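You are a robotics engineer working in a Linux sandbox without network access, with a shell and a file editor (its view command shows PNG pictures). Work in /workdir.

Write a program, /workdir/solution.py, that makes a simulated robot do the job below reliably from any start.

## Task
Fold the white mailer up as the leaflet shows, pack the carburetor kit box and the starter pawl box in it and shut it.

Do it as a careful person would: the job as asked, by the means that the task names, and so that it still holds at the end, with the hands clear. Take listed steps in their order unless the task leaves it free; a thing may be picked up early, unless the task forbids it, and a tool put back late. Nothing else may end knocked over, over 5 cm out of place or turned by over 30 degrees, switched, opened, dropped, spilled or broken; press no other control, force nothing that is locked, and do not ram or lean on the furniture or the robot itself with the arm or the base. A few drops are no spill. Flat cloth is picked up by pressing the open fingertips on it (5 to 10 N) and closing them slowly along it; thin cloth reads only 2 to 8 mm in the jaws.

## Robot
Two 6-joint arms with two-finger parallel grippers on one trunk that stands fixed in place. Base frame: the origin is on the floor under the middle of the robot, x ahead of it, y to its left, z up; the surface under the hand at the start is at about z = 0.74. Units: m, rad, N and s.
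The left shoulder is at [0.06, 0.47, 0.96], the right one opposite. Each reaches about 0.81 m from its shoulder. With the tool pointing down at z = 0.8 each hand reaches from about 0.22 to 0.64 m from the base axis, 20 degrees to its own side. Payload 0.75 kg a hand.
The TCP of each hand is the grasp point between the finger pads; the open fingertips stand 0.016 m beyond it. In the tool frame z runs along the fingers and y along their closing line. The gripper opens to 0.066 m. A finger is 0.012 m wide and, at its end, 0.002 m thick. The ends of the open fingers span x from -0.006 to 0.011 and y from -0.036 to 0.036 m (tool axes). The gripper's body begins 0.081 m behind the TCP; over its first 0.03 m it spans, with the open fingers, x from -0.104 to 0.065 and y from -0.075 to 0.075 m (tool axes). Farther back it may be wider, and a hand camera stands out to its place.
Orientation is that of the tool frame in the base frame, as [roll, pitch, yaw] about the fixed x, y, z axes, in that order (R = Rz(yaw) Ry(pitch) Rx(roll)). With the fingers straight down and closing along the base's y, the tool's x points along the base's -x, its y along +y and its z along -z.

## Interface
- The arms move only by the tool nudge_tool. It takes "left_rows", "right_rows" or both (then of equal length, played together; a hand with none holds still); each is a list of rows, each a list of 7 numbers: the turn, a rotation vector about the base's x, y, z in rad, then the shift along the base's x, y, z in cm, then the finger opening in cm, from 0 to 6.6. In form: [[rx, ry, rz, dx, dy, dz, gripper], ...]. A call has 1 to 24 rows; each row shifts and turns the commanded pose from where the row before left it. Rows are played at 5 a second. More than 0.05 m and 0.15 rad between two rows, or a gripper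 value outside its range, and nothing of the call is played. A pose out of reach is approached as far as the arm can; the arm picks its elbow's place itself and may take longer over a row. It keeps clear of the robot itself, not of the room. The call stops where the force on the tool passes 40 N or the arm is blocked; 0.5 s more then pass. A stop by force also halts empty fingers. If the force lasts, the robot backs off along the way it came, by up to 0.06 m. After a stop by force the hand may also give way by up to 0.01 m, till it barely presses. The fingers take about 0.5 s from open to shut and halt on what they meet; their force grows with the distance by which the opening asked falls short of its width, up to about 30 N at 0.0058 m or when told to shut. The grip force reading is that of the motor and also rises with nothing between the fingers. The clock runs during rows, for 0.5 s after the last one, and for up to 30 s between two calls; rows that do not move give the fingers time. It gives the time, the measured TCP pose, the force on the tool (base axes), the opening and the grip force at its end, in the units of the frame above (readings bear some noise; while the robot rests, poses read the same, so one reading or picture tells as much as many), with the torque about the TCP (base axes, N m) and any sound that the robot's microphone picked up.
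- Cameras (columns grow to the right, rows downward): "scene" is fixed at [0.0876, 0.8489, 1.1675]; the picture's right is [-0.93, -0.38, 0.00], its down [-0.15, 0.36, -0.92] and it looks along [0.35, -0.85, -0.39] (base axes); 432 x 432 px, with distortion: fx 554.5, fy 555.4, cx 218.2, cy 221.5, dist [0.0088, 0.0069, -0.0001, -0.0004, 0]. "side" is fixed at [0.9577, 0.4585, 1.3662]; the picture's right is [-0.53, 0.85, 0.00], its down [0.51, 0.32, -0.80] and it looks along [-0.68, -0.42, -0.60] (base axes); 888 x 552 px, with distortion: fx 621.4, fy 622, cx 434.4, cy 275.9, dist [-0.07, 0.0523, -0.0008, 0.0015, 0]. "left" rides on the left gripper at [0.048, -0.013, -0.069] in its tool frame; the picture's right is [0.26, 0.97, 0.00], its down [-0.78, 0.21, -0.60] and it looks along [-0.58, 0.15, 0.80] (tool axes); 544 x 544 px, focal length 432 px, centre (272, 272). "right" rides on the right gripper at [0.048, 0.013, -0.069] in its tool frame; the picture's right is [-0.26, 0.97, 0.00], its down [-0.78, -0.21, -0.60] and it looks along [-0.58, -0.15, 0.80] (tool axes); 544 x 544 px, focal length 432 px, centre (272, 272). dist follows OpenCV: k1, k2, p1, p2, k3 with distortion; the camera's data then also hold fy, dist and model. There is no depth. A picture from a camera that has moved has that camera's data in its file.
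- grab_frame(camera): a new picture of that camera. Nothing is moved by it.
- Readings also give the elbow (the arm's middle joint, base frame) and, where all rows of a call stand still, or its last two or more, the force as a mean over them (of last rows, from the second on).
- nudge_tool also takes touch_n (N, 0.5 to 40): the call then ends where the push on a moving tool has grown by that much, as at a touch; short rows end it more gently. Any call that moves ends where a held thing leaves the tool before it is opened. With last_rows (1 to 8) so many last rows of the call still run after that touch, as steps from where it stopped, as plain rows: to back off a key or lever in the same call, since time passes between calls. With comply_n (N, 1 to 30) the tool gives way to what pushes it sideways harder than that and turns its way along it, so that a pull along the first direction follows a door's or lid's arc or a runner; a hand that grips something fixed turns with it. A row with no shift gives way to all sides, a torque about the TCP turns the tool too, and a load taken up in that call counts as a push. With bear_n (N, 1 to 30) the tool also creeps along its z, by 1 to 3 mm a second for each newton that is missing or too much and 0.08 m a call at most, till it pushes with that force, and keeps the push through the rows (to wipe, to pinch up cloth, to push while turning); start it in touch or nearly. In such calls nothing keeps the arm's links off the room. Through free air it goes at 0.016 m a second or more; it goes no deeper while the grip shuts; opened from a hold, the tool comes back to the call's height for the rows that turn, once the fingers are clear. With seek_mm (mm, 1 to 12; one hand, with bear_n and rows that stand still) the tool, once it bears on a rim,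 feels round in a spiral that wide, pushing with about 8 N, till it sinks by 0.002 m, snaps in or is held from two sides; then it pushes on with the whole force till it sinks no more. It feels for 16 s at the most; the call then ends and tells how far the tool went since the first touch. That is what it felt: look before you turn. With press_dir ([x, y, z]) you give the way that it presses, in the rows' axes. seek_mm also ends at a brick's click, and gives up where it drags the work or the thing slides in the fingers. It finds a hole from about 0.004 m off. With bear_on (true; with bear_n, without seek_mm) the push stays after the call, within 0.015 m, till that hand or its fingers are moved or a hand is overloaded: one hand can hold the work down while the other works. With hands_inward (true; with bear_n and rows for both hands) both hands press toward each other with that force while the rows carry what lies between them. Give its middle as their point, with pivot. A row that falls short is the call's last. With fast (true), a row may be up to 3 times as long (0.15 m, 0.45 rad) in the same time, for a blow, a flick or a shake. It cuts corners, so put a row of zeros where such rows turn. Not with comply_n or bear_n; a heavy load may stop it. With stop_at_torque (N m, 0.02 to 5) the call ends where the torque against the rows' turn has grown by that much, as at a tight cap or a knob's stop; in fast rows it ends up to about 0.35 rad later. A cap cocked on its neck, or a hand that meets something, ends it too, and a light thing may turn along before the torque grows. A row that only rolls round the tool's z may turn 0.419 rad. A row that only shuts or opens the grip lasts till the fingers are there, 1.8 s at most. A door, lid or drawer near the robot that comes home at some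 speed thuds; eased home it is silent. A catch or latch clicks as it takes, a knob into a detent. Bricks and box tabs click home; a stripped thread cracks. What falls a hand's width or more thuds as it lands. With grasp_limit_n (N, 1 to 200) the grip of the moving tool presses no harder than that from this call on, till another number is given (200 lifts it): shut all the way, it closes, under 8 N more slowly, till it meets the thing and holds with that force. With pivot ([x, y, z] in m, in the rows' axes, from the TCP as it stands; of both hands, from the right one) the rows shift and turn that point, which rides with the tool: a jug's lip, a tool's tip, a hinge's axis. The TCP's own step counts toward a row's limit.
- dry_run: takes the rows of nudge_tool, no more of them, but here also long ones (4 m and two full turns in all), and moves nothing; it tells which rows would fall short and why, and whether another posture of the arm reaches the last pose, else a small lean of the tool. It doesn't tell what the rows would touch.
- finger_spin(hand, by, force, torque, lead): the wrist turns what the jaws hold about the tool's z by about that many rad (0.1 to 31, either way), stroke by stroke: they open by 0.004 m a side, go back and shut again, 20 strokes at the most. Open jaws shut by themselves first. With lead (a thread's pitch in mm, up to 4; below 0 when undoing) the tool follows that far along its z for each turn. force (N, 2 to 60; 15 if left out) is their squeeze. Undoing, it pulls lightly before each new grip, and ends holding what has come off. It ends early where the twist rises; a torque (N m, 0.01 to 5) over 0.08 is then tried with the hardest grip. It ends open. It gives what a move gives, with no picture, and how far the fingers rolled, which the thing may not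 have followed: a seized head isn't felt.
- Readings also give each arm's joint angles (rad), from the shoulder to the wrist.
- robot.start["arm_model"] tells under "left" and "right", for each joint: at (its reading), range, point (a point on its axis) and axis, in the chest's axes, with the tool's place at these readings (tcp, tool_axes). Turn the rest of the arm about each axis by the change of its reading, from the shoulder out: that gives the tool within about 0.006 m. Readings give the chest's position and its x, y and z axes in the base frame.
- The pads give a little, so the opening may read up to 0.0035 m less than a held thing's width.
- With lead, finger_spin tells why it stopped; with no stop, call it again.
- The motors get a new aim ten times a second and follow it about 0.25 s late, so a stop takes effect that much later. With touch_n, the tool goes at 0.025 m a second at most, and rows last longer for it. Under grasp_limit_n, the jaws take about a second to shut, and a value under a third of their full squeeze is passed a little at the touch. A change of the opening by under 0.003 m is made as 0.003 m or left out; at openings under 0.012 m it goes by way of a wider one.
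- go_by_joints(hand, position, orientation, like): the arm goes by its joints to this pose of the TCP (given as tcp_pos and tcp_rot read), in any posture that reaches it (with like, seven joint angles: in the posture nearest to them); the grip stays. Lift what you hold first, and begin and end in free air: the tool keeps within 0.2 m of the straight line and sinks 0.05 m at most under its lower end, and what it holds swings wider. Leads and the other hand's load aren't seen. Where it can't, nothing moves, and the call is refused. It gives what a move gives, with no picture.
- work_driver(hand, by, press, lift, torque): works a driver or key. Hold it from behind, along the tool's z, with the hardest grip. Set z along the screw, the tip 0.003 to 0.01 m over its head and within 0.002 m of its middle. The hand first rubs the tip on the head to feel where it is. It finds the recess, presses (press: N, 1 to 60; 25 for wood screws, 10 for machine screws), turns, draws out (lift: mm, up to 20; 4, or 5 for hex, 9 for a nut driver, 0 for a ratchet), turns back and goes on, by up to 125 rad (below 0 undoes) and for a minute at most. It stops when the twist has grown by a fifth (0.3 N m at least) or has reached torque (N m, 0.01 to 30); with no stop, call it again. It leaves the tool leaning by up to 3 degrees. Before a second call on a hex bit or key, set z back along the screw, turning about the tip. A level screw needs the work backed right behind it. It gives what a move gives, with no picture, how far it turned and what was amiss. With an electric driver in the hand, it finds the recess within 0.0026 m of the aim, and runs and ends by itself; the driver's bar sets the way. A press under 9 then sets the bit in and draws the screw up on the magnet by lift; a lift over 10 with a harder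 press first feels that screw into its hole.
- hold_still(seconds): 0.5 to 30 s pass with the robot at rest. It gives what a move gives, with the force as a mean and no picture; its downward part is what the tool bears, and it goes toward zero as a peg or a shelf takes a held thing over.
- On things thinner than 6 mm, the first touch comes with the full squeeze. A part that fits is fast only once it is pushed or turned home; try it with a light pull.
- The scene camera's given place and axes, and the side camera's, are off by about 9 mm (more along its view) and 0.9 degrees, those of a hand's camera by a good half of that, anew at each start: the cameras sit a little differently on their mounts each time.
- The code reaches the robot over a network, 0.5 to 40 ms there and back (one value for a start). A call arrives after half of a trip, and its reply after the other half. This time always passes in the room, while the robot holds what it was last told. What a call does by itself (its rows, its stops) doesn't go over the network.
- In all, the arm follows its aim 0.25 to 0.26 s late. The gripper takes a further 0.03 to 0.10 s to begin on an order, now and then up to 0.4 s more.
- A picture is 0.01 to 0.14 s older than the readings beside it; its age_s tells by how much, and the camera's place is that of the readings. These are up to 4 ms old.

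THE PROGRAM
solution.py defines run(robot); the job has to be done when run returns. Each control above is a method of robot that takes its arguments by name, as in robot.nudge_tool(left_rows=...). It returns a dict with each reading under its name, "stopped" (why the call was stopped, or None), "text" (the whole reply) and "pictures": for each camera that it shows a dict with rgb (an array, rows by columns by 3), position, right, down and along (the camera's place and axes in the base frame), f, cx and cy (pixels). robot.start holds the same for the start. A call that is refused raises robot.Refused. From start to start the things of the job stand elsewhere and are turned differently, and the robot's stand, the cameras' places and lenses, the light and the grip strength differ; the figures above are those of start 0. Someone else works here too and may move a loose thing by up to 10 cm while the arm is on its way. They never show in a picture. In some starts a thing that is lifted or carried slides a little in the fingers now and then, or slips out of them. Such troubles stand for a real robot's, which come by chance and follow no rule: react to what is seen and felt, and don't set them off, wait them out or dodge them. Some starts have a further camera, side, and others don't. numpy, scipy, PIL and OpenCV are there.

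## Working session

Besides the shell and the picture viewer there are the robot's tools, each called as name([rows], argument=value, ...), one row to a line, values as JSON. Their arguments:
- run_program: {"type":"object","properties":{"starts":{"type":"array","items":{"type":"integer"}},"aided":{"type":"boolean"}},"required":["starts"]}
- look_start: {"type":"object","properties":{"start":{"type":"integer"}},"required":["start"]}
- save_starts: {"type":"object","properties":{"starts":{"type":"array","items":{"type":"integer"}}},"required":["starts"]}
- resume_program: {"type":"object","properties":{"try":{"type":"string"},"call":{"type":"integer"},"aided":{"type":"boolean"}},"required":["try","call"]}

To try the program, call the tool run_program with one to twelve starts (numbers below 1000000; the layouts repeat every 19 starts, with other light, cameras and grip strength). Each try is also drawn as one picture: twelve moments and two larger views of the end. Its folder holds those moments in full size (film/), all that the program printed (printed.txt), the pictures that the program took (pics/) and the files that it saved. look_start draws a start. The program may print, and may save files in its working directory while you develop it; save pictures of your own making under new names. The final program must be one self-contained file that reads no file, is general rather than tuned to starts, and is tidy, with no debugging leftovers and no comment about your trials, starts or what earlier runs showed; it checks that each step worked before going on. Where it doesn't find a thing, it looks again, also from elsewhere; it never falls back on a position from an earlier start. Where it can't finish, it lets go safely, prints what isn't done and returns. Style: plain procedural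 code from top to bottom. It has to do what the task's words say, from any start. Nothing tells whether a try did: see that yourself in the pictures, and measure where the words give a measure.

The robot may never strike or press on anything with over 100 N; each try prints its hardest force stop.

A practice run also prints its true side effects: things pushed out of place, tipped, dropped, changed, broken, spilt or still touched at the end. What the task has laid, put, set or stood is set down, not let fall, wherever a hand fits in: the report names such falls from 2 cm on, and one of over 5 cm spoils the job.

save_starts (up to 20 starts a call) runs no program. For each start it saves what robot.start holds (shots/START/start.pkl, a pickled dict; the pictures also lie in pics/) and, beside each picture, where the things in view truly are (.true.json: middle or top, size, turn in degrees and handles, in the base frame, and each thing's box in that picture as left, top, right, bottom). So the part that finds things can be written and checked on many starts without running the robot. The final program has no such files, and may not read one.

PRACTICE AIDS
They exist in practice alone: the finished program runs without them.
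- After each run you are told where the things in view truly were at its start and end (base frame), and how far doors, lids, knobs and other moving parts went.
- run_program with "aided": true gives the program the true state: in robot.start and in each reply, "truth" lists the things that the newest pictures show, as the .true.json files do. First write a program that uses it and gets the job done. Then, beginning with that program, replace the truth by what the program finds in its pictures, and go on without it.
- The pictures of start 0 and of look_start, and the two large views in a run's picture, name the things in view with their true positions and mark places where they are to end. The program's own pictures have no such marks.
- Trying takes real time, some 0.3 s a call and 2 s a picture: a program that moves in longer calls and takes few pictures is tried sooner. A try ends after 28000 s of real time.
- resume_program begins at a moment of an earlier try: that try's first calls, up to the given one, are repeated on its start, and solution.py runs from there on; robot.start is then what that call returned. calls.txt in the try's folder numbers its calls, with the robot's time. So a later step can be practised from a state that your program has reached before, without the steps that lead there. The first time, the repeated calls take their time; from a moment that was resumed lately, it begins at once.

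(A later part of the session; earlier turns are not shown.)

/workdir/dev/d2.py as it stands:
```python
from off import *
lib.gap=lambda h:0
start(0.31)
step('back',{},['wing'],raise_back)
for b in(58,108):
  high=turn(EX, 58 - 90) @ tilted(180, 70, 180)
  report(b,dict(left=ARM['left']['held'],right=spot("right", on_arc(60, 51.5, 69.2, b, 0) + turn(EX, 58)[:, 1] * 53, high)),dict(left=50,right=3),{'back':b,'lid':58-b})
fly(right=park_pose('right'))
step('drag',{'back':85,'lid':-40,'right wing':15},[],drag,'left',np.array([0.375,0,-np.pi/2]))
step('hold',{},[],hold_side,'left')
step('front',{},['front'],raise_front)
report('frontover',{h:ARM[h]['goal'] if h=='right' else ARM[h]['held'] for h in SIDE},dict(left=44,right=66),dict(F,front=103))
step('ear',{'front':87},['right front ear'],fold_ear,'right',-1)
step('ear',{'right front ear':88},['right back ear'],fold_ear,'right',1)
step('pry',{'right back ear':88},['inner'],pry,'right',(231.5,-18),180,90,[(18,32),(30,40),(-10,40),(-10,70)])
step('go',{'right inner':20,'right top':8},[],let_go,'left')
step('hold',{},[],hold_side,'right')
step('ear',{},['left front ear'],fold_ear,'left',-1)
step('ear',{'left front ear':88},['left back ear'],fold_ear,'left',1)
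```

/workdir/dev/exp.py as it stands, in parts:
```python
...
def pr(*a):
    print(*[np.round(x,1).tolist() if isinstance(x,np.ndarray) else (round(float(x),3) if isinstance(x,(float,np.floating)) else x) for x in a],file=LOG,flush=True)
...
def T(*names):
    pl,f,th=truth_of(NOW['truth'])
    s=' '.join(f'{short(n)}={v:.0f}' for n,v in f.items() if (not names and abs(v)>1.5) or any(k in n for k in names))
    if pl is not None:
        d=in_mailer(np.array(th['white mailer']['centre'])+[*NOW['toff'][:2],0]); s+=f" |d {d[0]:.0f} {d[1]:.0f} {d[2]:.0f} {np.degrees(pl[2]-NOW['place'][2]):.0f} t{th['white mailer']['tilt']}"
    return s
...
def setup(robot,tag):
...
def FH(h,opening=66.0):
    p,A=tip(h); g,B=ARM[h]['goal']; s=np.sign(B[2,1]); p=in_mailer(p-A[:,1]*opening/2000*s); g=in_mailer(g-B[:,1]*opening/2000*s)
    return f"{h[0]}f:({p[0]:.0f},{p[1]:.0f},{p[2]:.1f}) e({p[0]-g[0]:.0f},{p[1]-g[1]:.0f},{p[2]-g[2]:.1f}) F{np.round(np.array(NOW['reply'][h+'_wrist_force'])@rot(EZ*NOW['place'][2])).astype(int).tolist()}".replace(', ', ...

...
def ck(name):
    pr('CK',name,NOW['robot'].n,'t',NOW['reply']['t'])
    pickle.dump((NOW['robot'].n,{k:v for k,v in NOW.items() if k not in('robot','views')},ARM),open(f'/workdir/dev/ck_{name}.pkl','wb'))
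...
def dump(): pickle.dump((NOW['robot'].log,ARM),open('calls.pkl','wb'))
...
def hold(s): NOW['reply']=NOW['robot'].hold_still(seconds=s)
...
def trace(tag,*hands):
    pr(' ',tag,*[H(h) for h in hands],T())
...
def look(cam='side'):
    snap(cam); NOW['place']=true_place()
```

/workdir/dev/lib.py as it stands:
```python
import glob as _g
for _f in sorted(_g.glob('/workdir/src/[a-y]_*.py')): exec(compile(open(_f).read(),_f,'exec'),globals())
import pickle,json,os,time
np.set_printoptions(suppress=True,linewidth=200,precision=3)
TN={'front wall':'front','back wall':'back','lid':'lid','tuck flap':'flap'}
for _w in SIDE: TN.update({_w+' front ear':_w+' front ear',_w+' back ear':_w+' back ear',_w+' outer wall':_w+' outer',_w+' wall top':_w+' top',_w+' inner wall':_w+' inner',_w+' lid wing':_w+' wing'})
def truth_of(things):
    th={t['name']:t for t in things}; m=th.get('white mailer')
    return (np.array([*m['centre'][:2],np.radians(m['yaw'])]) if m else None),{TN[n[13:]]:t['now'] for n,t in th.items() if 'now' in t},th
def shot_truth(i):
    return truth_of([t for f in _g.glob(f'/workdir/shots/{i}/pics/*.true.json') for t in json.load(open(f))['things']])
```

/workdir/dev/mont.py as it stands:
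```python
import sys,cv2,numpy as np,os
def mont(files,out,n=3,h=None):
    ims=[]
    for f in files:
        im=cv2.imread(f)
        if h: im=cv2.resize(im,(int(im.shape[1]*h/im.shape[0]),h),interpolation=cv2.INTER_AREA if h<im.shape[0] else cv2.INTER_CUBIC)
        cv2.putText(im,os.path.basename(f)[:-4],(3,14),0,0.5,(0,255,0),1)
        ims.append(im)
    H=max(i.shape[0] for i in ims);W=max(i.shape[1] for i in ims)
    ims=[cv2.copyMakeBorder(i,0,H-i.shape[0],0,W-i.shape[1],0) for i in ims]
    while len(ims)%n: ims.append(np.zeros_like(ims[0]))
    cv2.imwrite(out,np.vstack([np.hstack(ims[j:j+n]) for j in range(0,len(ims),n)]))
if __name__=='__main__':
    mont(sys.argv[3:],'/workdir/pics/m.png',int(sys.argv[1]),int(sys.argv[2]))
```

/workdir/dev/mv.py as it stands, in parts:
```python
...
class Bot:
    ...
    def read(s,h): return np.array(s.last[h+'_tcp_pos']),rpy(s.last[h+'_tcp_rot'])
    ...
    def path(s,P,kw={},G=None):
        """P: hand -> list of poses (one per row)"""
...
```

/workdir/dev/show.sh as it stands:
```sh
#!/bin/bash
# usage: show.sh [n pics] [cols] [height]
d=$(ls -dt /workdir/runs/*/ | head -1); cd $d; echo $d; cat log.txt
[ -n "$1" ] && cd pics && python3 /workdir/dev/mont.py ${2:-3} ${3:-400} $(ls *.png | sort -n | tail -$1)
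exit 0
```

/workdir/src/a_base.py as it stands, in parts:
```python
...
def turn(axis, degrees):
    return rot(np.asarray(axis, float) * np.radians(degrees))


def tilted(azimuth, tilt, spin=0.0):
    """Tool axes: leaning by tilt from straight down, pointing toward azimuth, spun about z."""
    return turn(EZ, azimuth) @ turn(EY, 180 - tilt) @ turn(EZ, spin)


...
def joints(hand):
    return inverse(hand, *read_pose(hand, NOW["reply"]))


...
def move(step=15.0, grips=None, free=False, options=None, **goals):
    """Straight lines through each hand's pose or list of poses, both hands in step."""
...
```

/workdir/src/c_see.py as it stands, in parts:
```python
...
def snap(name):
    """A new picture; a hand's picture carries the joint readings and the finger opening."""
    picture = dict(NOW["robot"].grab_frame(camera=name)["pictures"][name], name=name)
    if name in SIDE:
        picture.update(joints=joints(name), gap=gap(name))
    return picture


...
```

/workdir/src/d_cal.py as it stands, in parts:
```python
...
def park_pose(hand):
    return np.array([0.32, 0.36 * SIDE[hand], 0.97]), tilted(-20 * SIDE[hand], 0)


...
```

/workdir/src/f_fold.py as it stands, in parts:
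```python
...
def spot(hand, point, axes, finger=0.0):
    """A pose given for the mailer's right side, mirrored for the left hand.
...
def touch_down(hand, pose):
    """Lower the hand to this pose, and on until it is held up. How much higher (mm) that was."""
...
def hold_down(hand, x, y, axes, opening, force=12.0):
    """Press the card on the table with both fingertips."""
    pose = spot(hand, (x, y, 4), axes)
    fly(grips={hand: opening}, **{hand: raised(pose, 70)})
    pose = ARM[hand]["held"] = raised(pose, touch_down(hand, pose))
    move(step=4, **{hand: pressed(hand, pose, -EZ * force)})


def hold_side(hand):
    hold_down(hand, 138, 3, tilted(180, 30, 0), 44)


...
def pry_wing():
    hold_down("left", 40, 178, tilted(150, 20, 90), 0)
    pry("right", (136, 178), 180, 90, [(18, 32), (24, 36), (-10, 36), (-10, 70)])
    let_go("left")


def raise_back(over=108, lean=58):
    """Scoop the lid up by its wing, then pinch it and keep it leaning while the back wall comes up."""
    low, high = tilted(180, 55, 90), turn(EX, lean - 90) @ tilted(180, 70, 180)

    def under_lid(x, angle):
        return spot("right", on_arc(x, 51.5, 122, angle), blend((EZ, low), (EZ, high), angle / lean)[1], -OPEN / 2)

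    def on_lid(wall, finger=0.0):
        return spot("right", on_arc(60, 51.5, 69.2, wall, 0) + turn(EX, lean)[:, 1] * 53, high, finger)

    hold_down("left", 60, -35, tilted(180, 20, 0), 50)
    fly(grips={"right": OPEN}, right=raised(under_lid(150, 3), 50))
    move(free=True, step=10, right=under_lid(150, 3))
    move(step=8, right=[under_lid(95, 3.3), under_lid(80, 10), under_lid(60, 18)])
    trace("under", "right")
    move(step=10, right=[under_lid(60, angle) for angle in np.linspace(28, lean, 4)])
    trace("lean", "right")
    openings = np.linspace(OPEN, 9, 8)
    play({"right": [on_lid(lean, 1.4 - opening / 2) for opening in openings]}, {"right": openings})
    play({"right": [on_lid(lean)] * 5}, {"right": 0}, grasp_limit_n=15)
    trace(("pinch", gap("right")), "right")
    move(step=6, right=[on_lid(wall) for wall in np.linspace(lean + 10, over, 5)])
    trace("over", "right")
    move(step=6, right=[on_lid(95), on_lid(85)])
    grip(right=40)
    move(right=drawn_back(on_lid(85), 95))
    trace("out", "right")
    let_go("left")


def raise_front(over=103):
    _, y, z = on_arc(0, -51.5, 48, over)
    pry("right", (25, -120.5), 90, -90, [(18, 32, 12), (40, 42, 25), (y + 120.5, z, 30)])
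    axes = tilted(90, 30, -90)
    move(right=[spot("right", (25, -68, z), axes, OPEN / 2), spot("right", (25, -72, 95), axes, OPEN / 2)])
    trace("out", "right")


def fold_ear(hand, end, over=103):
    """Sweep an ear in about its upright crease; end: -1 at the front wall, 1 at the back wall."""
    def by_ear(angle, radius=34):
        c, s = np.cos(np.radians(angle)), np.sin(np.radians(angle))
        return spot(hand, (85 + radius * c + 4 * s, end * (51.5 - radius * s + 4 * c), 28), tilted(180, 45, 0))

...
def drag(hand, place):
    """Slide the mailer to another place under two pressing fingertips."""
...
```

```bash
cd /workdir; cat src/c_see.py src/d_cal.py; ls start0/pics
```

```text
# ---------------------------------------------------------------- cameras

def camera_as_read(picture):
    axes = np.c_[picture["right"], picture["down"], picture["along"]]
    return np.array(picture["position"], float), Rotation.from_matrix(axes).as_matrix()


def project(points, camera, picture):
    local = (points - camera[0]) @ camera[1]
    depth = np.maximum(local[..., 2], 1e-3)
    x, y = local[..., 0] / depth, local[..., 1] / depth
    if "dist" in picture:
        k1, k2, p1, p2, k3 = picture["dist"]
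        r = np.minimum(x * x + y * y, 1.2)
        m = 1 + k1 * r + k2 * r * r + k3 * r ** 3
        x, y = x * m + 2 * p1 * x * y + p2 * (r + 2 * x * x), y * m + p1 * (r + 2 * y * y) + 2 * p2 * x * y
    return np.stack([x * picture["f"] + picture["cx"] - 0.5,
                     y * picture.get("fy", picture["f"]) + picture["cy"] - 0.5], -1)


def sample(image, uv):
    return map_coordinates(image, [uv[..., 1], uv[..., 0]], order=1, mode="nearest")


def inside(uv, picture, margin=3):
    height, width = picture["rgb"].shape[:2]
    return (uv.min(-1) > margin) & (uv[..., 0] < width - 1 - margin) & (uv[..., 1] < height - 1 - margin)


def nominal_mount(hand):
    """The hand camera's pose in the fingertip frame, as designed."""
    s = SIDE[hand]
    axes = np.c_[[0.256 * s, 0.9666, 0], [-0.7757, 0.2056 * s, -0.5967], [-0.5768, 0.1528 * s, 0.8024]]
    return np.array([0.0478, -0.0127 * s, -0.0692]) - TIP, Rotation.from_matrix(axes).as_matrix()


def hand_camera(hand, q, cal=None):
    cal = ARM[hand]["cal"] if cal is None else cal
    p, R = tip_from_joints(hand, q, cal)
    place, axes = ARM[hand]["mount"]
    return p + R @ place, R @ rot(cal[12:15]) @ axes


def snap(name):
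    """A new picture; a hand's picture carries the joint readings and the finger opening."""
    picture = dict(NOW["robot"].grab_frame(camera=name)["pictures"][name], name=name)
    if name in SIDE:
        picture.update(joints=joints(name), gap=gap(name))
    return picture


def camera_of(picture):
    if picture["name"] in SIDE:
        return hand_camera(picture["name"], picture["joints"])
    return NOW.get(picture["name"]) or camera_as_read(picture)


def strongest_steps(image, uv, normals, reach, skip=None):
    """Along each normal, where the image falls most steeply, and by how much."""
    s = np.arange(-reach - 2, reach + 2.1, 0.5)
    spots = uv[:, None] + normals[:, None] * s[None, :, None]
    values = sample(image, spots)
    fall, s = values[:, :-4] - values[:, 4:], s[2:-2]
    if skip is not None:
        fall[sample(skip, spots)[:, 2:-2] > 0] = 0
    best = np.argmax(fall * (1 - 0.3 * np.abs(s) / (reach + 2)), 1)
    top = fall[np.arange(len(best)), best]
    weight = np.maximum(fall - 0.6 * top[:, None], 0) * (np.abs(np.arange(len(s)) - best[:, None]) < 5)
    return uv + normals * ((weight * s).sum(1) / (weight.sum(1) + 1e-9))[:, None], top


def finger_edges(picture, mount):
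    """Pixels on the fingers' outlines near their ends, with outward normals."""
    corners = np.array([[8.5, 2.3, 0], [16.6, 19.8, -40], [8.5, 0, 0], [-1.3, 0, 0], [-15.7, 4.1, -40]])
    points, normals = [], []
    for s in (-1, 1):
        ends = (corners + [-TIP[0] * 1000, picture["gap"] / 2, 0]) * [1, s, 1] / 1000
        for a, b, sign, count in ((0, 1, 1, 12), (2, 3, -1, 6), (3, 4, -1, 12)):
            uv = project(ends[a] + (ends[b] - ends[a]) * np.linspace(0.1, 0.8, count)[:, None], mount, picture)
            along = unit(uv[-1] - uv[0])
            points.append(uv)
            normals.append(np.tile(np.array([along[1], -along[0]]) * s * sign, (count, 1)))
    return np.vstack(points), np.vstack(normals)


def fit_mount(hand, pictures):
    """Where the camera sits on the hand, from the open fingers' outlines in its pictures."""
    place, axes = nominal_mount(hand)
    picture = pictures[0]
    red = np.percentile([p["rgb"][..., 0] for p in pictures], 75, axis=0)
    dark = -cv2.GaussianBlur(np.minimum(red, 130).astype(np.float32), (0, 0), 0.8)
    x = np.zeros(6)

    def mount(x):
        return place + x[:3] * 0.004, rot(x[3:] * 0.007) @ axes

    for reach in (70, 50, 30, 15, 8, 4, 3):
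        uv, normals = finger_edges(picture, mount(x))
        found, fall = strongest_steps(dark, uv, normals, reach)
        good = (fall > 12) & inside(uv, picture)
        x = least_squares(lambda x: np.r_[((finger_edges(picture, mount(x))[0] - found) * normals).sum(1)[good]
                                          / max(reach / 6, 0.5), x], x, loss="soft_l1").x
    ARM[hand]["mount"] = mount(x)


def finger_mask(picture):
    """Where the picture's own fingers may be."""
    mask = np.zeros(picture["rgb"].shape[:2], np.uint8)
    if picture["name"] in SIDE:
        body = np.array([[-6.5, -1, 1.5], [6.5, -1, 1.5], [-6.5, 4, 1.5], [6.5, 4, 1.5], [-24, 2, -50], [18, 2, -50],
                         [-24, 26, -50], [18, 26, -50], [-33, 2, -75], [20, 2, -62], [-33, 36, -75], [20, 36, -62]])
        for s in (-1, 1):
            uv = project((body + [0, picture["gap"] / 2, 0]) * [1, s, 1] / 1000, ARM[picture["name"]]["mount"], picture)
            cv2.fillConvexPoly(mask, cv2.convexHull(np.clip(uv, -5000, 5000).astype(np.int32)), 1)
    return mask


def from_above(picture, camera, xs, ys, height):
    """The picture laid on a level plane (rows along ys, columns along xs), and where it is valid."""
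    gx, gy = np.meshgrid(xs, ys)
    points = np.dstack([gx, gy, np.full_like(gx, height)])
    uv = project(points, camera, picture).astype(np.float32)
    rgb = cv2.remap(cv2.GaussianBlur(picture["rgb"], (0, 0), 0.8), uv[..., 0], uv[..., 1], cv2.INTER_LINEAR)
    hidden = cv2.remap(finger_mask(picture), uv[..., 0], uv[..., 1], cv2.INTER_NEAREST)
    ahead = (points - camera[0]) @ camera[1][:, 2] > 0.02
    return rgb.astype(np.float32), inside(uv, picture) & ahead & (hidden == 0)


# ---------------------------------------------------------------- the flat blank

def search_blank(picture, camera, near=None):
    """The flat blank's place (x, y, yaw) whose rim best parts pale card from brown wood."""
    cell = 0.004
    xs, ys = np.arange(-0.15, 0.9, cell), np.arange(-0.7, 0.7, cell)
    rgb, valid = from_above(picture, camera, xs, ys, TABLE + CARD)
    valid &= rgb[..., 0] > 45
    pale = np.log((rgb[..., 2] + 6) / (rgb[..., 0] + 6))
    weight = cv2.GaussianBlur(valid.astype(np.float32), (0, 0), 1.5)
    pale = cv2.GaussianBlur(pale * valid, (0, 0), 1.5) / (weight + 1e-3)
    slope = np.dstack([cv2.Sobel(pale, -1, 1, 0), cv2.Sobel(pale, -1, 0, 1)]) / 8
    slope *= ((weight > 0.8) / np.maximum(np.linalg.norm(slope, axis=2), 0.05))[..., None]
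    half, best = 75, (-1.0, None)
    yaws = np.arange(-180, 180, 3.0) if near is None else np.degrees(near[2]) + np.arange(-21, 22, 3.0)
    gx, gy = np.meshgrid(xs[half:-half], ys[half:-half])
    allowed = gx > 0.12 if near is None else np.hypot(gx - near[0], gy - near[1]) < 0.13
    for yaw in yaws:
        R = turn(EZ, yaw)
        spots = np.round((RIM @ R.T)[:, :2] / cell).astype(int) + half
        pattern = np.zeros((2 * half + 1, 2 * half + 1, 2), np.float32)
        pattern[spots[:, 1], spots[:, 0]] = -(RIM_OUT @ R.T)[:, :2]
        score = cv2.matchTemplate(slope.astype(np.float32), pattern, cv2.TM_CCORR) * allowed / len(RIM)
        k = np.unravel_index(score.argmax(), score.shape)
        if score[k] > best[0]:
            best = (float(score[k]), np.array([gx[k], gy[k], np.radians(yaw)]))
    return best


def fit_camera_to_blank(picture, camera, place, reaches=(30, 20, 12, 8, 5, 4, 3)):
    """The camera's pose in the blank's frame, its covariance and the count of rim points that fit."""
    R, t = panel_frames(place, {})["floor"]
    start = (R.T @ (camera[0] - t), R.T @ camera[1])
    rgb = picture["rgb"].astype(np.float32)
    blue = cv2.GaussianBlur(np.log(rgb[..., 2] + 8), (0, 0), 0.8)
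    skip = finger_mask(picture) | cv2.dilate((cv2.blur(rgb[..., 0], (3, 3)) < 40).astype(np.uint8), np.ones((5, 5)))
    x = np.zeros(6)

    def moved(x):
        return start[0] + x[:3], rot(x[3:]) @ start[1]

    for reach in reaches:
        uv = project(RIM, moved(x), picture)
        along = project(RIM + np.cross(EZ, RIM_OUT) * 1e-3, moved(x), picture) - uv
        normals = -np.c_[along[:, 1], -along[:, 0]] / (np.linalg.norm(along, axis=1)[:, None] + 1e-9)
        facing = ((moved(x)[0] - RIM) * RIM_OUT).sum(1) > 0
        rim = RIM - np.outer(facing, EZ) * CARD * 0.3
        found, fall = strongest_steps(blue, uv, normals, reach, skip)
        seen = inside(uv, picture) & (sample(skip, uv) == 0)
        good = seen & (fall > 0.15)
        if good.sum() < 25:
            return None
        scale = max(reach / 6, 0.5) * np.where(facing[good], 3.0, 1.0)
        fit = least_squares(lambda x: np.r_[((project(rim[good], moved(x), picture) - found[good])
                                             * normals[good]).sum(1) / scale, x[:3] / 0.02, x[3:] / 0.08],
                            x, loss="cauchy", x_scale=[0.01] * 3 + [0.03] * 3)
        x = fit.x
    fitting = int((np.abs(fit.fun[:-6]) < 2.5).sum())
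    if fitting < 0.6 * seen.sum():
        return None
    return moved(x), np.linalg.inv(fit.jac.T @ fit.jac) * 4, fitting


def fit_arms(views, place):
    """Both arms' calibration and the blank's place, from pictures with known poses over the blank."""
    spread = np.array([0.02] * 3 + [0.07] * 3 + [0.005] * 3 + [0.001] * 3 + [0.005] * 3)
    weights = [np.linalg.inv(np.linalg.cholesky(cov + np.diag([4e-4 ** 2] * 3 + [1.5e-3 ** 2] * 3)))
               for _, _, cov in views]

    def unpack(x):
        both = np.r_[np.zeros(6), x[30:33] * 0.005, np.zeros(6)]
        return ({"left": x[:15] * spread + both, "right": x[15:30] * spread + both},
                place + x[33:] * [0.05, 0.05, 0.2])

    def errors(x):
        cals, where = unpack(x)
        R, t = rot(EZ * where[2]), np.array([where[0], where[1], TABLE + CARD / 2])
        out = [x]
        for (picture, seen, _), weight in zip(views, weights):
            p, axes = hand_camera(picture["name"], picture["joints"], cals[picture["name"]])
            out.append(weight @ np.r_[R.T @ (p - t) - seen[0], rotvec(R.T @ axes @ seen[1].T)])
        return np.concatenate(out)

    x = least_squares(errors, np.zeros(36), max_nfev=8).x
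    fit = least_squares(errors, x, loss="soft_l1", f_scale=2.0, max_nfev=25)
    cals, NOW["place"] = unpack(fit.x)
    for hand in SIDE:
        ARM[hand]["cal"] = cals[hand]
        ARM[hand]["goal"] = tip_from_joints(hand, ARM[hand]["aim"])
    return np.linalg.norm(fit.fun[36:].reshape(-1, 6), axis=1)


# ---------------------------------------------------------------- first look and calibration

def park_pose(hand):
    return np.array([0.32, 0.36 * SIDE[hand], 0.97]), tilted(-20 * SIDE[hand], 0)


def heading(hand, point):
    d = point - shoulder(hand)
    return np.degrees(np.arctan2(d[1], d[0]))


def view_pose(hand, target, axes, distance):
    """The fingertip pose with these axes whose camera looks at target from that distance."""
    place, camera_axes = ARM[hand]["mount"]
    return target - axes @ camera_axes[:, 2] * distance - axes @ place, axes


def hand_points(pose, opening=OPEN):
    """Corners of the fingers and the gripper's body."""
    half = opening / 2
    corners = [[x, s * (half + y), z] for s in (-1, 1)
               for x, y, z in ((-5, 2, 0), (5, 2, 0), (-30, 30, -68), (18, 30, -68))]
    corners += [[x, s * y, z] for s in (-1, 1)
                for x, y, z in ((-30, 75, -97), (62, 40, -97), (20, 75, -97), (-108, 25, -97), (-108, 25, -150))]
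    return pose[0] + np.array(corners) / 1000 @ pose[1].T


def roomy(hand, pose):
    """In reach, and clear of the robot's own platform and of the leaflet."""
    points = hand_points(pose)
    rise = np.maximum(points[:, 2] - TABLE, 0)
    return (reachable(hand, pose) and np.all((points[:, 0] > 0.185) | (points[:, 2] > 0.87))
            and np.all(points[:, 0] < 0.56 + 0.3 * rise))


def calibrate():
    """Find the flat blank, and learn from pictures of it where the hands truly are."""
    for hand in SIDE:
        ARM[hand]["mount"] = nominal_mount(hand)
    fly(grips={hand: OPEN for hand in SIDE}, **{hand: park_pose(hand) for hand in SIDE})
    fixed = [snap(name) for name in ("scene", "side") if name in NOW["robot"].start["pictures"]]
    score, NOW["place"] = max((search_blank(p, camera_of(p)) for p in fixed), key=lambda found: found[0])
    views = []
    for hand, s in SIDE.items():
        pictures = []
        for veer, tilt, spin, distance in ((0, 0, 0, 0.36), (-25, 25, 90, 0.33), (25, 42, 130, 0.3), (20, 30, 60, 0.24),
                                           (0, 10, -45, 0.24), (25, 25, -90, 0.33), (-25, 42, -130, 0.3),
                                           (0, 30, -110, 0.22)):
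            for back in (0, 0.04, 0.08, 0.12):
                target = at(0, 45, 0) + [0, s * back, 0]
                pose = view_pose(hand, target, tilted(heading(hand, target) + veer * s, tilt, spin * s), distance)
                if roomy(hand, pose):
                    fly(**{hand: pose})
                    pictures.append(snap(hand))
                    break
        fly(**{hand: park_pose(hand)})
        fit_mount(hand, pictures)
        for picture in pictures:
            camera = camera_of(picture)
            place = search_blank(picture, camera, NOW["place"])[1]
            fit = fit_camera_to_blank(picture, camera, place)
            if fit:
                views.append((picture, fit[0], fit[1]))
    NOW["views"] = views
    return fit_arms(views, NOW["place"])
000_left.json
000_left.png
000_right.json
000_right.png
000_scene.json
000_scene.png
000_side.json
000_side.png
```

View /workdir/start0/pics/000_side.png

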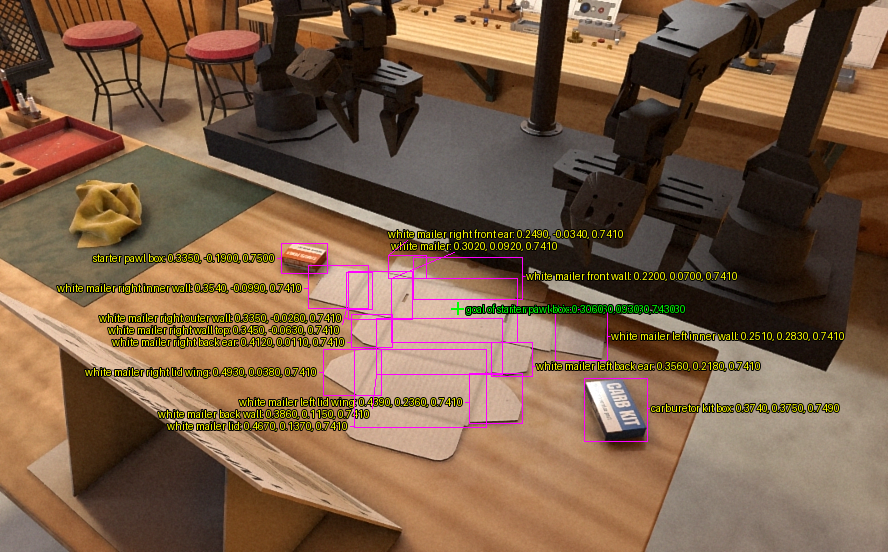

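```bash
cd /workdir; python3 - <<'E'
s=open('src/f_fold.py').read()
s=s.replace('hold_down("left", 60, -35, tilted(180, 20, 0), 50)','hold_down("left", 60, -48, tilted(180, 20, 0), 40)')
s=s.replace('''        return spot(hand, (85 + radius * c + 4 * s, end * (51.5 - radius * s + 4 * c), 28), tilted(180, 45, 0))''','''        axes = tilted(165 if end > 0 else 180, 45, 0)
        return spot(hand, (85 + radius * c + 4 * s, end * (51.5 - radius * s + 4 * c), 28), axes)''')
open('src/f_fold.py','w').write(s)
E
cd dev; python3 d2.py
```

```text
back
   ['raise_back:97', 'step:26'] r.block/table=7
58 lq[1.9 0.5 0.4 -0.9] rq[1.6 1.6 1.2 1.4] r.f+/lid=0 r.f-/lid=0 r.f+/right wing=1 r.f-/right wing=1 r.rail/right wing=11
108 lq[1.9 0.5 0.4 -0.9] rq[1.9 1.7 1.1 1.2] r.f+/lid=0 r.f-/lid=0 r.f+/right wing=1 r.f-/right wing=1 l.rail/left wing=6 l.rail/lid=9 r.rail/right wing=11
drag
hold
front
frontover lq[1.9 1.0 0.5 -1.8] rq[1.5 -0.6 1.0 -0.0] l.f-/left front ear=7 l.f+/left back ear=11
ear
   ['fold_ear:129', 'step:26'] r.rail/right wing=9
ear
   ['fold_ear:129', 'step:26'] r.f+/right front ear=6 r.rail/right wing=9
pry
go
hold
ear
ear
   ['fold_ear:128', 'step:26'] l.f+/left wing=8
   ['fold_ear:129', 'step:26'] l.f-/left front ear=6 l.f+/left wing=10 l.rail/left wing=10
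```

```bash
cd /workdir; cat > solution.py <<'E'
import sys
sys.path.insert(0,'/workdir/dev')
from exp import *
def run(robot):
    setup(robot,'15')
    look('scene')
    drag('left',np.array([0.31,0,-np.pi/2])); snap('side'); trace('dragged'); look()
    pry_wing(); look(); trace('wing')
    ck('wing')
    raise_back()
    hold(3); look(); trace('rest')
    fly(right=park_pose('right'))
    ck('back')
    drag('left',np.array([0.375,0,-np.pi/2])); snap('side'); trace('dragged'); look()
    hold_side('left'); look(); trace('hold','left')
    ck('hold')
    raise_front(); look(); trace('front')
    ck('front')
    fold_ear('right',-1); look(); trace('ear')
    fold_ear('right',1); look(); trace('ear')
    ck('ears')
    dump()
E
```

```text
(no output)
```

run_program(starts=[15], aided=true)

```text
start 15: the program ran to its end; ended at 145 s after 80 calls; force stops 0; side effects: parts mailer left side is still touched; picture: runs/017_start15/film.png
truly, at the start (base frame, m): white mailer middle [0.347, -0.027, 0.741], turned -86.0 degrees; carburetor kit box middle [0.329, 0.338, 0.749], turned 42.0 degrees; white mailer inside top [0.351, -0.026, 0.743], turned -86.0 degrees; starter pawl box middle [0.292, -0.367, 0.75], turned -39.0 degrees; white mailer right wall top middle [0.358, -0.187, 0.741], turned to -0.0 degrees (shut 90.0, open 0.0); white mailer right outer wall middle [0.356, -0.149, 0.741], turned to -0.0 degrees (shut 90.0, open 0.0); white mailer right inner wall middle [0.361, -0.224, 0.741], turned to -0.0 degrees (shut 90.0, open 0.0); white mailer right back ear middle [0.439, -0.128, 0.741], turned to 0.0 degrees (shut 90.0, open 0.0); white mailer right front ear middle [0.27, -0.14, 0.741], turned to -0.0 degrees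 (shut 90.0, open 0.0); white mailer right lid wing middle [0.523, -0.117, 0.741], turned to 0.0 degrees (shut 90.0, open 0.0); white mailer left wall top middle [0.335, 0.134, 0.741], turned to -0.0 degrees (shut 90.0, open 0.0); white mailer left inner wall middle [0.333, 0.171, 0.741], turned to -0.0 degrees (shut 90.0, open 0.0); white mailer left outer wall middle [0.338, 0.096, 0.741], turned to -0.0 degrees (shut 90.0, open 0.0); white mailer back wall middle [0.433, -0.02, 0.741], turned to -0.0 degrees (shut 90.0, open 0.0); white mailer left front ear middle [0.255, 0.075, 0.741], turned to -0.0 degrees (shut 90.0, open 0.0); white mailer front wall middle [0.261, -0.033, 0.741], turned to 0.0 degrees (shut 90.0, open 0.0)
truly, at the end (base frame, m): white mailer middle [0.362, -0.005, 0.742], turned -89.0 degrees; carburetor kit box middle [0.329, 0.338, 0.749], turned 42.0 degrees; white mailer inside top [0.366, -0.005, 0.743], turned -89.0 degrees; starter pawl box middle [0.292, -0.367, 0.75], turned -39.0 degrees; white mailer left wall top middle [0.36, 0.156, 0.741], turned to 0.1 degrees (shut 90.0, open 0.0); white mailer left outer wall middle [0.361, 0.118, 0.741], turned to -0.0 degrees (shut 90.0, open 0.0); white mailer left inner wall middle [0.36, 0.193, 0.742], turned to -0.0 degrees (shut 90.0, open 0.0); white mailer right wall top middle [0.363, -0.166, 0.742], turned to 0.0 degrees (shut 90.0, open 0.0); white mailer left back ear middle [0.445, 0.104, 0.742], turned to 0.0 degrees (shut 90.0, open 0.0); white mailer right outer wall middle [0.363, -0.128, 0.742], turned to -0.0 degrees (shut 90.0, open 0.0); white mailer left front ear middle [0.276, 0.102, 0.742], turned to 0.0 degrees (shut 90.0, open 0.0); white mailer right inner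 wall middle [0.364, -0.203, 0.742], turned to -0.0 degrees (shut 90.0, open 0.0); white mailer right back ear middle [0.447, -0.112, 0.742], turned to 0.0 degrees (shut 90.0, open 0.0); white mailer right front ear middle [0.278, -0.113, 0.742], turned to 0.0 degrees (shut 90.0, open 0.0); white mailer back wall middle [0.448, -0.004, 0.742], turned to -0.0 degrees (shut 90.0, open 0.0); white mailer front wall middle [0.276, -0.006, 0.742], turned to 0.0 degrees (shut 90.0, open 0.0)
truly, parts that move: white mailer right wall top turns from 90 (shut) to 0 (open) degrees: -0 at the start, -0 to -0 on the way, 0 at the end; white mailer right outer wall turns from 90 (shut) to 0 (open) degrees: -0 at the start, -0 to -0 on the way, -0 at the end; white mailer right inner wall turns from 90 (shut) to 0 (open) degrees: -0 at the start, -0 to -0 on the way, -0 at the end; white mailer right back ear turns from 90 (shut) to 0 (open) degrees: 0 at the start, 0 to 0 on the way, 0 at the end; white mailer right front ear turns from 90 (shut) to 0 (open) degrees: -0 at the start, -0 to -0 on the way, 0 at the end; white mailer right lid wing turns from 90 (shut) to 0 (open) degrees: 0 at the start, 0 to 0 on the way, 0 at the end; white mailer left wall top turns from 90 (shut) to 0 (open) degrees: -0 at the start, -0 to 0.1 on the way, 0.1 at the end; white mailer left inner wall turns from 90 (shut) to 0 (open) degrees: -0 at the start, -0 to -0 on the way, -0 at the end
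```

```bash
cd /workdir; dev/show.sh 9 3 380
```

```text
/workdir/runs/017_start15/
  dragged l:(-13,-10,4.1) e(3,5,11) F[5,4,3]  |d 2 6 1 1 t0
  dragged  |d 2 6 2 1 t0
  down r:(108,180,5.3) e(0,2,2) F[7,-8,4]  |d 0 0 2 0 t0
  in r:(104,181,4.9) e(9,3,1) F[9,-7,3]  |d 0 0 2 0 t0
  up r:(114,178,70.9) e(0,-0,-5) F[-1,1,-3]  |d 0 0 2 1 t0
  wing  |d 0 0 2 0 t0
CK wing 28 t 44.0
  under r:(44,187,61.1) e(0,-0,2) F[5,-9,3]  |d 1 1 2 0 t0
  lean r:(60,144,84.6) e(0,-1,-2) F[-3,8,-6]  |d 1 1 2 0 t0
  ('pinch', 0.0) r:(61,117,104.2) e(1,1,-1) F[-2,6,-5]  |d 1 1 2 0 t0
  over r:(59,58,113.3) e(-1,-0,1) F[-3,6,-5]  |d 1 1 2 0 t0
  out r:(153,105,144.2) e(4,2,1) F[-2,7,-4]  |d 1 1 2 0 t0
  rest  |d 0 0 2 0 t0
CK back 47 t 87.6
  dragged l:(-5,-25,3.5) e(12,-8,11) F[-5,-6,10]  |d 5 -23 1 1 t0
  dragged  |d 4 -22 2 1 t0
  hold l:(-138,3,5.7) e(8,8,11) F[5,6,10]  |d 0 0 2 0 t0
CK hold 62 t 110.7
  down r:(26,-93,13.8) e(0,0,0) F[6,-2,2]  |d -1 -1 2 0 t0
  in r:(17,-76,12.6) e(-8,3,-0) F[7,-4,2]  |d -1 -1 2 0 t0
  up r:(15,-10,66.1) e(-10,4,1) F[6,-3,2]  |d -1 -1 2 0 t0
  out r:(16,-40,108.9) e(-9,3,-3) F[1,0,-4]  |d -1 -1 2 0 t0
  front  |d 0 0 2 0 t0
CK front 70 t 126.9
  ear r:(76,-16,30.2) e(-5,1,2) F[3,-3,3]  |d 0 0 2 0 t0
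  out r:(141,-16,79.6) e(-6,4,2) F[-2,4,-3]  |d 0 0 2 0 t0
  ear  |d 0 0 2 0 t0
  ear r:(79,19,30.3) e(-3,1,2) F[3,-3,3]  |d 0 0 2 0 t0
  out r:(143,9,79.6) e(-2,2,2) F[-3,3,-5]  |d 0 0 2 0 t0
  ear  |d 0 0 2 0 t0
CK ears 80 t 145.3
```

View /workdir/runs/017_start15/film.png

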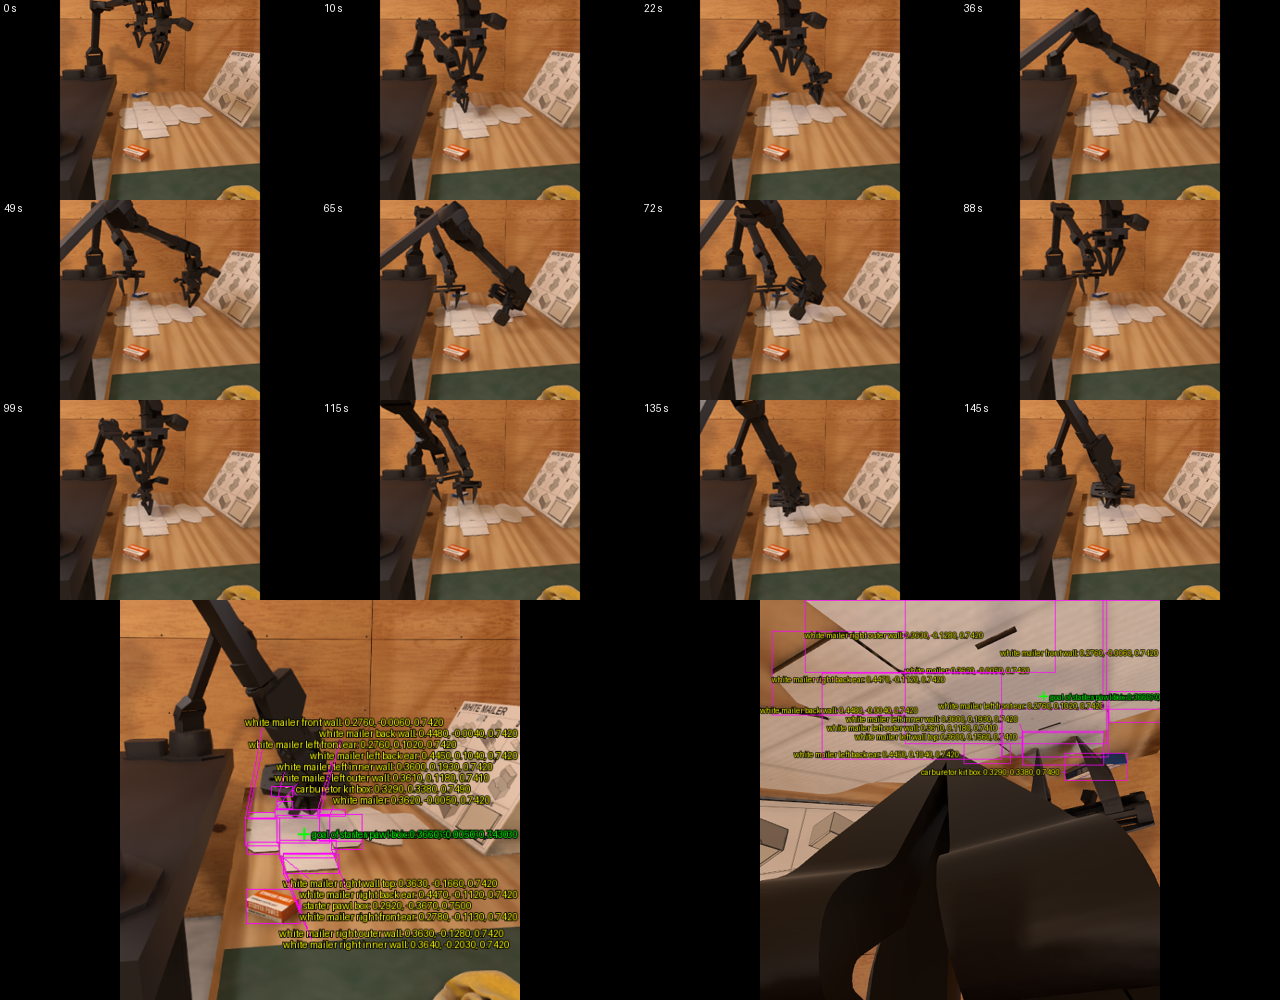

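```bash
cd /workdir/runs/017_start15; ls . pics film; sed -n 1,32p calls.txt | cut -c1-200
```

```text
.:
calls.pkl
calls.txt
film
film.png
log.txt
pics
printed.txt
solution.py

film:
00_0s.png
01_10s.png
02_22s.png
03_36s.png
04_49s.png
05_65s.png
06_72s.png
07_88s.png
08_99s.png
09_115s.png
10_135s.png
11_145s.png

pics:
000_left.json
000_left.png
000_right.json
000_right.png
000_scene.json
000_scene.png
000_side.json
000_side.png
004_scene.json
004_scene.png
014_side.json
014_side.png
015_side.json
015_side.png
034_side.json
034_side.png
057_side.json
057_side.png
069_side.json
069_side.png
070_side.json
070_side.png
077_side.json
077_side.png
087_side.json
087_side.png
093_side.json
093_side.png
099_side.json
099_side.png
1 1.7 s go_by_joints
2 3.2 s go_by_joints
3 4.3 s nudge_tool
4 4.3 s grab_frame
5 8.5 s nudge_tool
6 9.8 s nudge_tool
7 10.9 s nudge_tool
8 12.1 s nudge_tool
9 13.4 s nudge_tool
10 16.6 s nudge_tool
11 18.3 s nudge_tool
12 18.3 s grab_frame
13 18.4 s grab_frame
14 20.7 s nudge_tool
15 22.0 s nudge_tool
16 23.2 s nudge_tool
17 24.3 s nudge_tool
18 25.0 s nudge_tool
19 27.0 s nudge_tool
20 30.3 s nudge_tool
21 31.6 s nudge_tool
22 32.8 s nudge_tool
23 33.9 s nudge_tool
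24 36.2 s nudge_tool
25 41.6 s nudge_tool
26 42.3 s nudge_tool
27 44.0 s nudge_tool
28 44.1 s grab_frame
29 48.6 s nudge_tool
30 50.0 s nudge_tool
31 51.1 s nudge_tool
32 52.2 s nudge_tool
```

```bash
cd /workdir; cat > solution.py <<'E'
import sys
sys.path.insert(0,'/workdir/dev')
from exp import *
def run(robot):
    setup(robot,'15')
    look('scene')
    drag('left',np.array([0.31,0,-np.pi/2])); look()
    hold_down("left", 40, 178, tilted(150, 20, 90), 0); look(); trace('hold','left')
    ck('w0')
    hand='right'; edge=(136,178); inward=180; spin=90
    def at_edge(depth, height, tilt=10):
        point = np.r_[edge, height] + turn(EZ, inward)[:, 0] * depth
        return spot(hand, point, tilted(inward, tilt, spin), -OPEN / 2 * np.sign(spin))
    P=[]
    def s(tag):
        P.append(snap('right')); snap('side'); pr(tag,FH('right'),T('wing','lid'),joints('right'))
    fly(grips={hand: OPEN}, **{hand: at_edge(-4, 70)}); s('above')
    table = touch_down(hand, at_edge(-4, 0)); pr(table); s('down')
    move(step=3, **{hand: [at_edge(-2, table - 1)] + [at_edge(9, table - 1)] * 4}); s('in')
    move(step=5, **{hand: [at_edge(7, table + 4)]}); s('4')
    move(step=5, **{hand: [at_edge(8, 15)]}); s('15')
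    pickle.dump((P,ARM,NOW['place']),open('P.pkl','wb'))
E
```

```text
(no output)
```

run_program(starts=[15], aided=true)

```text
start 15: the program ran to its end; ended at 39 s after 36 calls; force stops 0; side effects: parts mailer lid is still touched; picture: runs/018_start15/film.png
truly, at the start (base frame, m): white mailer middle [0.347, -0.027, 0.741], turned -86.0 degrees; carburetor kit box middle [0.329, 0.338, 0.749], turned 42.0 degrees; white mailer inside top [0.351, -0.026, 0.743], turned -86.0 degrees; starter pawl box middle [0.292, -0.367, 0.75], turned -39.0 degrees; white mailer right wall top middle [0.358, -0.187, 0.741], turned to -0.0 degrees (shut 90.0, open 0.0); white mailer right outer wall middle [0.356, -0.149, 0.741], turned to -0.0 degrees (shut 90.0, open 0.0); white mailer right inner wall middle [0.361, -0.224, 0.741], turned to -0.0 degrees (shut 90.0, open 0.0); white mailer right back ear middle [0.439, -0.128, 0.741], turned to 0.0 degrees (shut 90.0, open 0.0); white mailer right front ear middle [0.27, -0.14, 0.741], turned to -0.0 degrees (shut 90.0, open 0.0); white mailer right lid wing middle [0.523, -0.117, 0.741], turned to 0.0 degrees (shut 90.0, open 0.0); white mailer left wall top middle [0.335, 0.134, 0.741], turned to -0.0 degrees (shut 90.0, open 0.0); white mailer left inner wall middle [0.333, 0.171, 0.741], turned to -0.0 degrees (shut 90.0, open 0.0); white mailer left outer wall middle [0.338, 0.096, 0.741], turned to -0.0 degrees (shut 90.0, open 0.0); white mailer back wall middle [0.433, -0.02, 0.741], turned to -0.0 degrees (shut 90.0, open 0.0); white mailer left front ear middle [0.255, 0.075, 0.741], turned to -0.0 degrees (shut 90.0, open 0.0); white mailer front wall middle [0.261, -0.033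, 0.741], turned to 0.0 degrees (shut 90.0, open 0.0)
truly, at the end (base frame, m): white mailer middle [0.325, -0.004, 0.742], turned -89.0 degrees; carburetor kit box middle [0.329, 0.338, 0.749], turned 42.0 degrees; white mailer inside top [0.329, -0.004, 0.743], turned -89.0 degrees; starter pawl box middle [0.292, -0.367, 0.75], turned -39.0 degrees; white mailer right lid wing middle [0.497, -0.102, 0.742], turned to 1.4 degrees (shut 90.0, open 0.0); white mailer lid middle [0.495, 0.0, 0.741], turned to 0.0 degrees (shut 90.0, open 0.0); white mailer left lid wing middle [0.492, 0.102, 0.741], turned to 0.0 degrees (shut 90.0, open 0.0); white mailer tuck flap middle [0.576, 0.002, 0.741], turned to 0.0 degrees (shut 90.0, open 0.0); white mailer right back ear middle [0.412, -0.11, 0.742], turned to 0.0 degrees (shut 90.0, open 0.0); white mailer back wall middle [0.411, -0.002, 0.741], turned to -0.0 degrees (shut 90.0, open 0.0); white mailer left back ear middle [0.407, 0.105, 0.742], turned to 0.0 degrees (shut 90.0, open 0.0); white mailer right outer wall middle [0.328, -0.127, 0.742], turned to -0.0 degrees (shut 90.0, open 0.0); white mailer right wall top middle [0.329, -0.165, 0.742], turned to -0.0 degrees (shut 90.0, open 0.0); white mailer left outer wall middle [0.322, 0.118, 0.742], turned to 0.0 degrees (shut 90.0, open 0.0); white mailer right inner wall middle [0.33, -0.202, 0.742], turned to -0.0 degrees (shut 90.0, open 0.0); white mailer left wall top middle [0.321, 0.156, 0.742], turned to 0.0 degrees (shut 90.0, open 0.0)
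truly, parts that move: white mailer right wall top turns from 90 (shut) to 0 (open) degrees: -0 at the start, -0 to -0 on the way, -0 at the end; white mailer right outer wall turns from 90 (shut) to 0 (open) degrees: -0 at the start, -0 to -0 on the way, -0 at the end; white mailer right inner wall turns from 90 (shut) to 0 (open) degrees: -0 at the start, -0 to -0 on the way, -0 at the end; white mailer right back ear turns from 90 (shut) to 0 (open) degrees: 0 at the start, 0 to 0 on the way, 0 at the end; white mailer right front ear turns from 90 (shut) to 0 (open) degrees: -0 at the start, -0 to -0 on the way, 0 at the end; white mailer right lid wing turns from 90 (shut) to 0 (open) degrees: 0 at the start, 0 to 1.4 on the way, 1.4 at the end; white mailer left wall top turns from 90 (shut) to 0 (open) degrees: -0 at the start, -0 to -0 on the way, 0 at the end; white mailer left inner wall turns from 90 (shut) to 0 (open) degrees: -0 at the start, -0 to -0 on the way, -0 at the end
```

```bash
cd /workdir; dev/show.sh; cat dev/mont.py; cd runs/018*/pics; python3 /workdir/dev/mont.py 3 500 $(ls *right.png | tail -5) $(ls *side.png | tail -3 | head -1)
```

```text
/workdir/runs/018_start15/
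  dragged l:(-13,-10,4.2) e(4,6,11) F[6,4,3]  |d 4 6 1 2 t0
  hold l:(-41,179,1.2) e(12,13,22) F[5,5,13]  |d 0 0 2 0 t0
CK w0 19 t 27.1
above rf:(141,176,73.5) e(1,-2,3.5) F[7,-9,1] lid=0 LW=0 RW=0 |d -1 0 2 0 t0 [0.6, 0.8, 1.1, 0.2, 1.1, 0.6]
0.258
down rf:(138,181,-0.1) e(-2,3,2.4) F[0,-1,2] RW=0 lid=0 LW=0 |d -1 0 2 0 t0 [0.6, 0.9, 1.1, 0.2, 1.0, 0.5]
in rf:(135,180,-0.2) e(8,2,0.5) F[10,-11,3] RW=0 lid=0 LW=0 |d -1 0 2 0 t0 [0.6, 1.0, 1.1, 0.2, 1.0, 0.6]
4 rf:(136,179,-0.0) e(7,1,-4.3) F[-4,7,-4] RW=0 lid=0 LW=0 |d -1 0 2 0 t0 [0.6, 1.0, 1.1, 0.2, 1.0, 0.6]
15 rf:(129,177,9.9) e(1,-1,-5.1) F[-1,1,-3] RW=1 lid=0 LW=0 |d -1 0 2 0 t0 [0.6, 0.9, 1.0, 0.2, 1.0, 0.6]
import sys,cv2,numpy as np,os
def mont(files,out,n=3,h=None):
    ims=[]
    for f in files:
        im=cv2.imread(f)
        if h: im=cv2.resize(im,(int(im.shape[1]*h/im.shape[0]),h),interpolation=cv2.INTER_AREA if h<im.shape[0] else cv2.INTER_CUBIC)
        cv2.putText(im,os.path.basename(f)[:-4],(3,14),0,0.5,(0,255,0),1)
        ims.append(im)
    H=max(i.shape[0] for i in ims);W=max(i.shape[1] for i in ims)
    ims=[cv2.copyMakeBorder(i,0,H-i.shape[0],0,W-i.shape[1],0) for i in ims]
    while len(ims)%n: ims.append(np.zeros_like(ims[0]))
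    cv2.imwrite(out,np.vstack([np.hstack(ims[j:j+n]) for j in range(0,len(ims),n)]))
if __name__=='__main__':
    mont(sys.argv[3:],'/workdir/pics/m.png',int(sys.argv[1]),int(sys.argv[2]))
```

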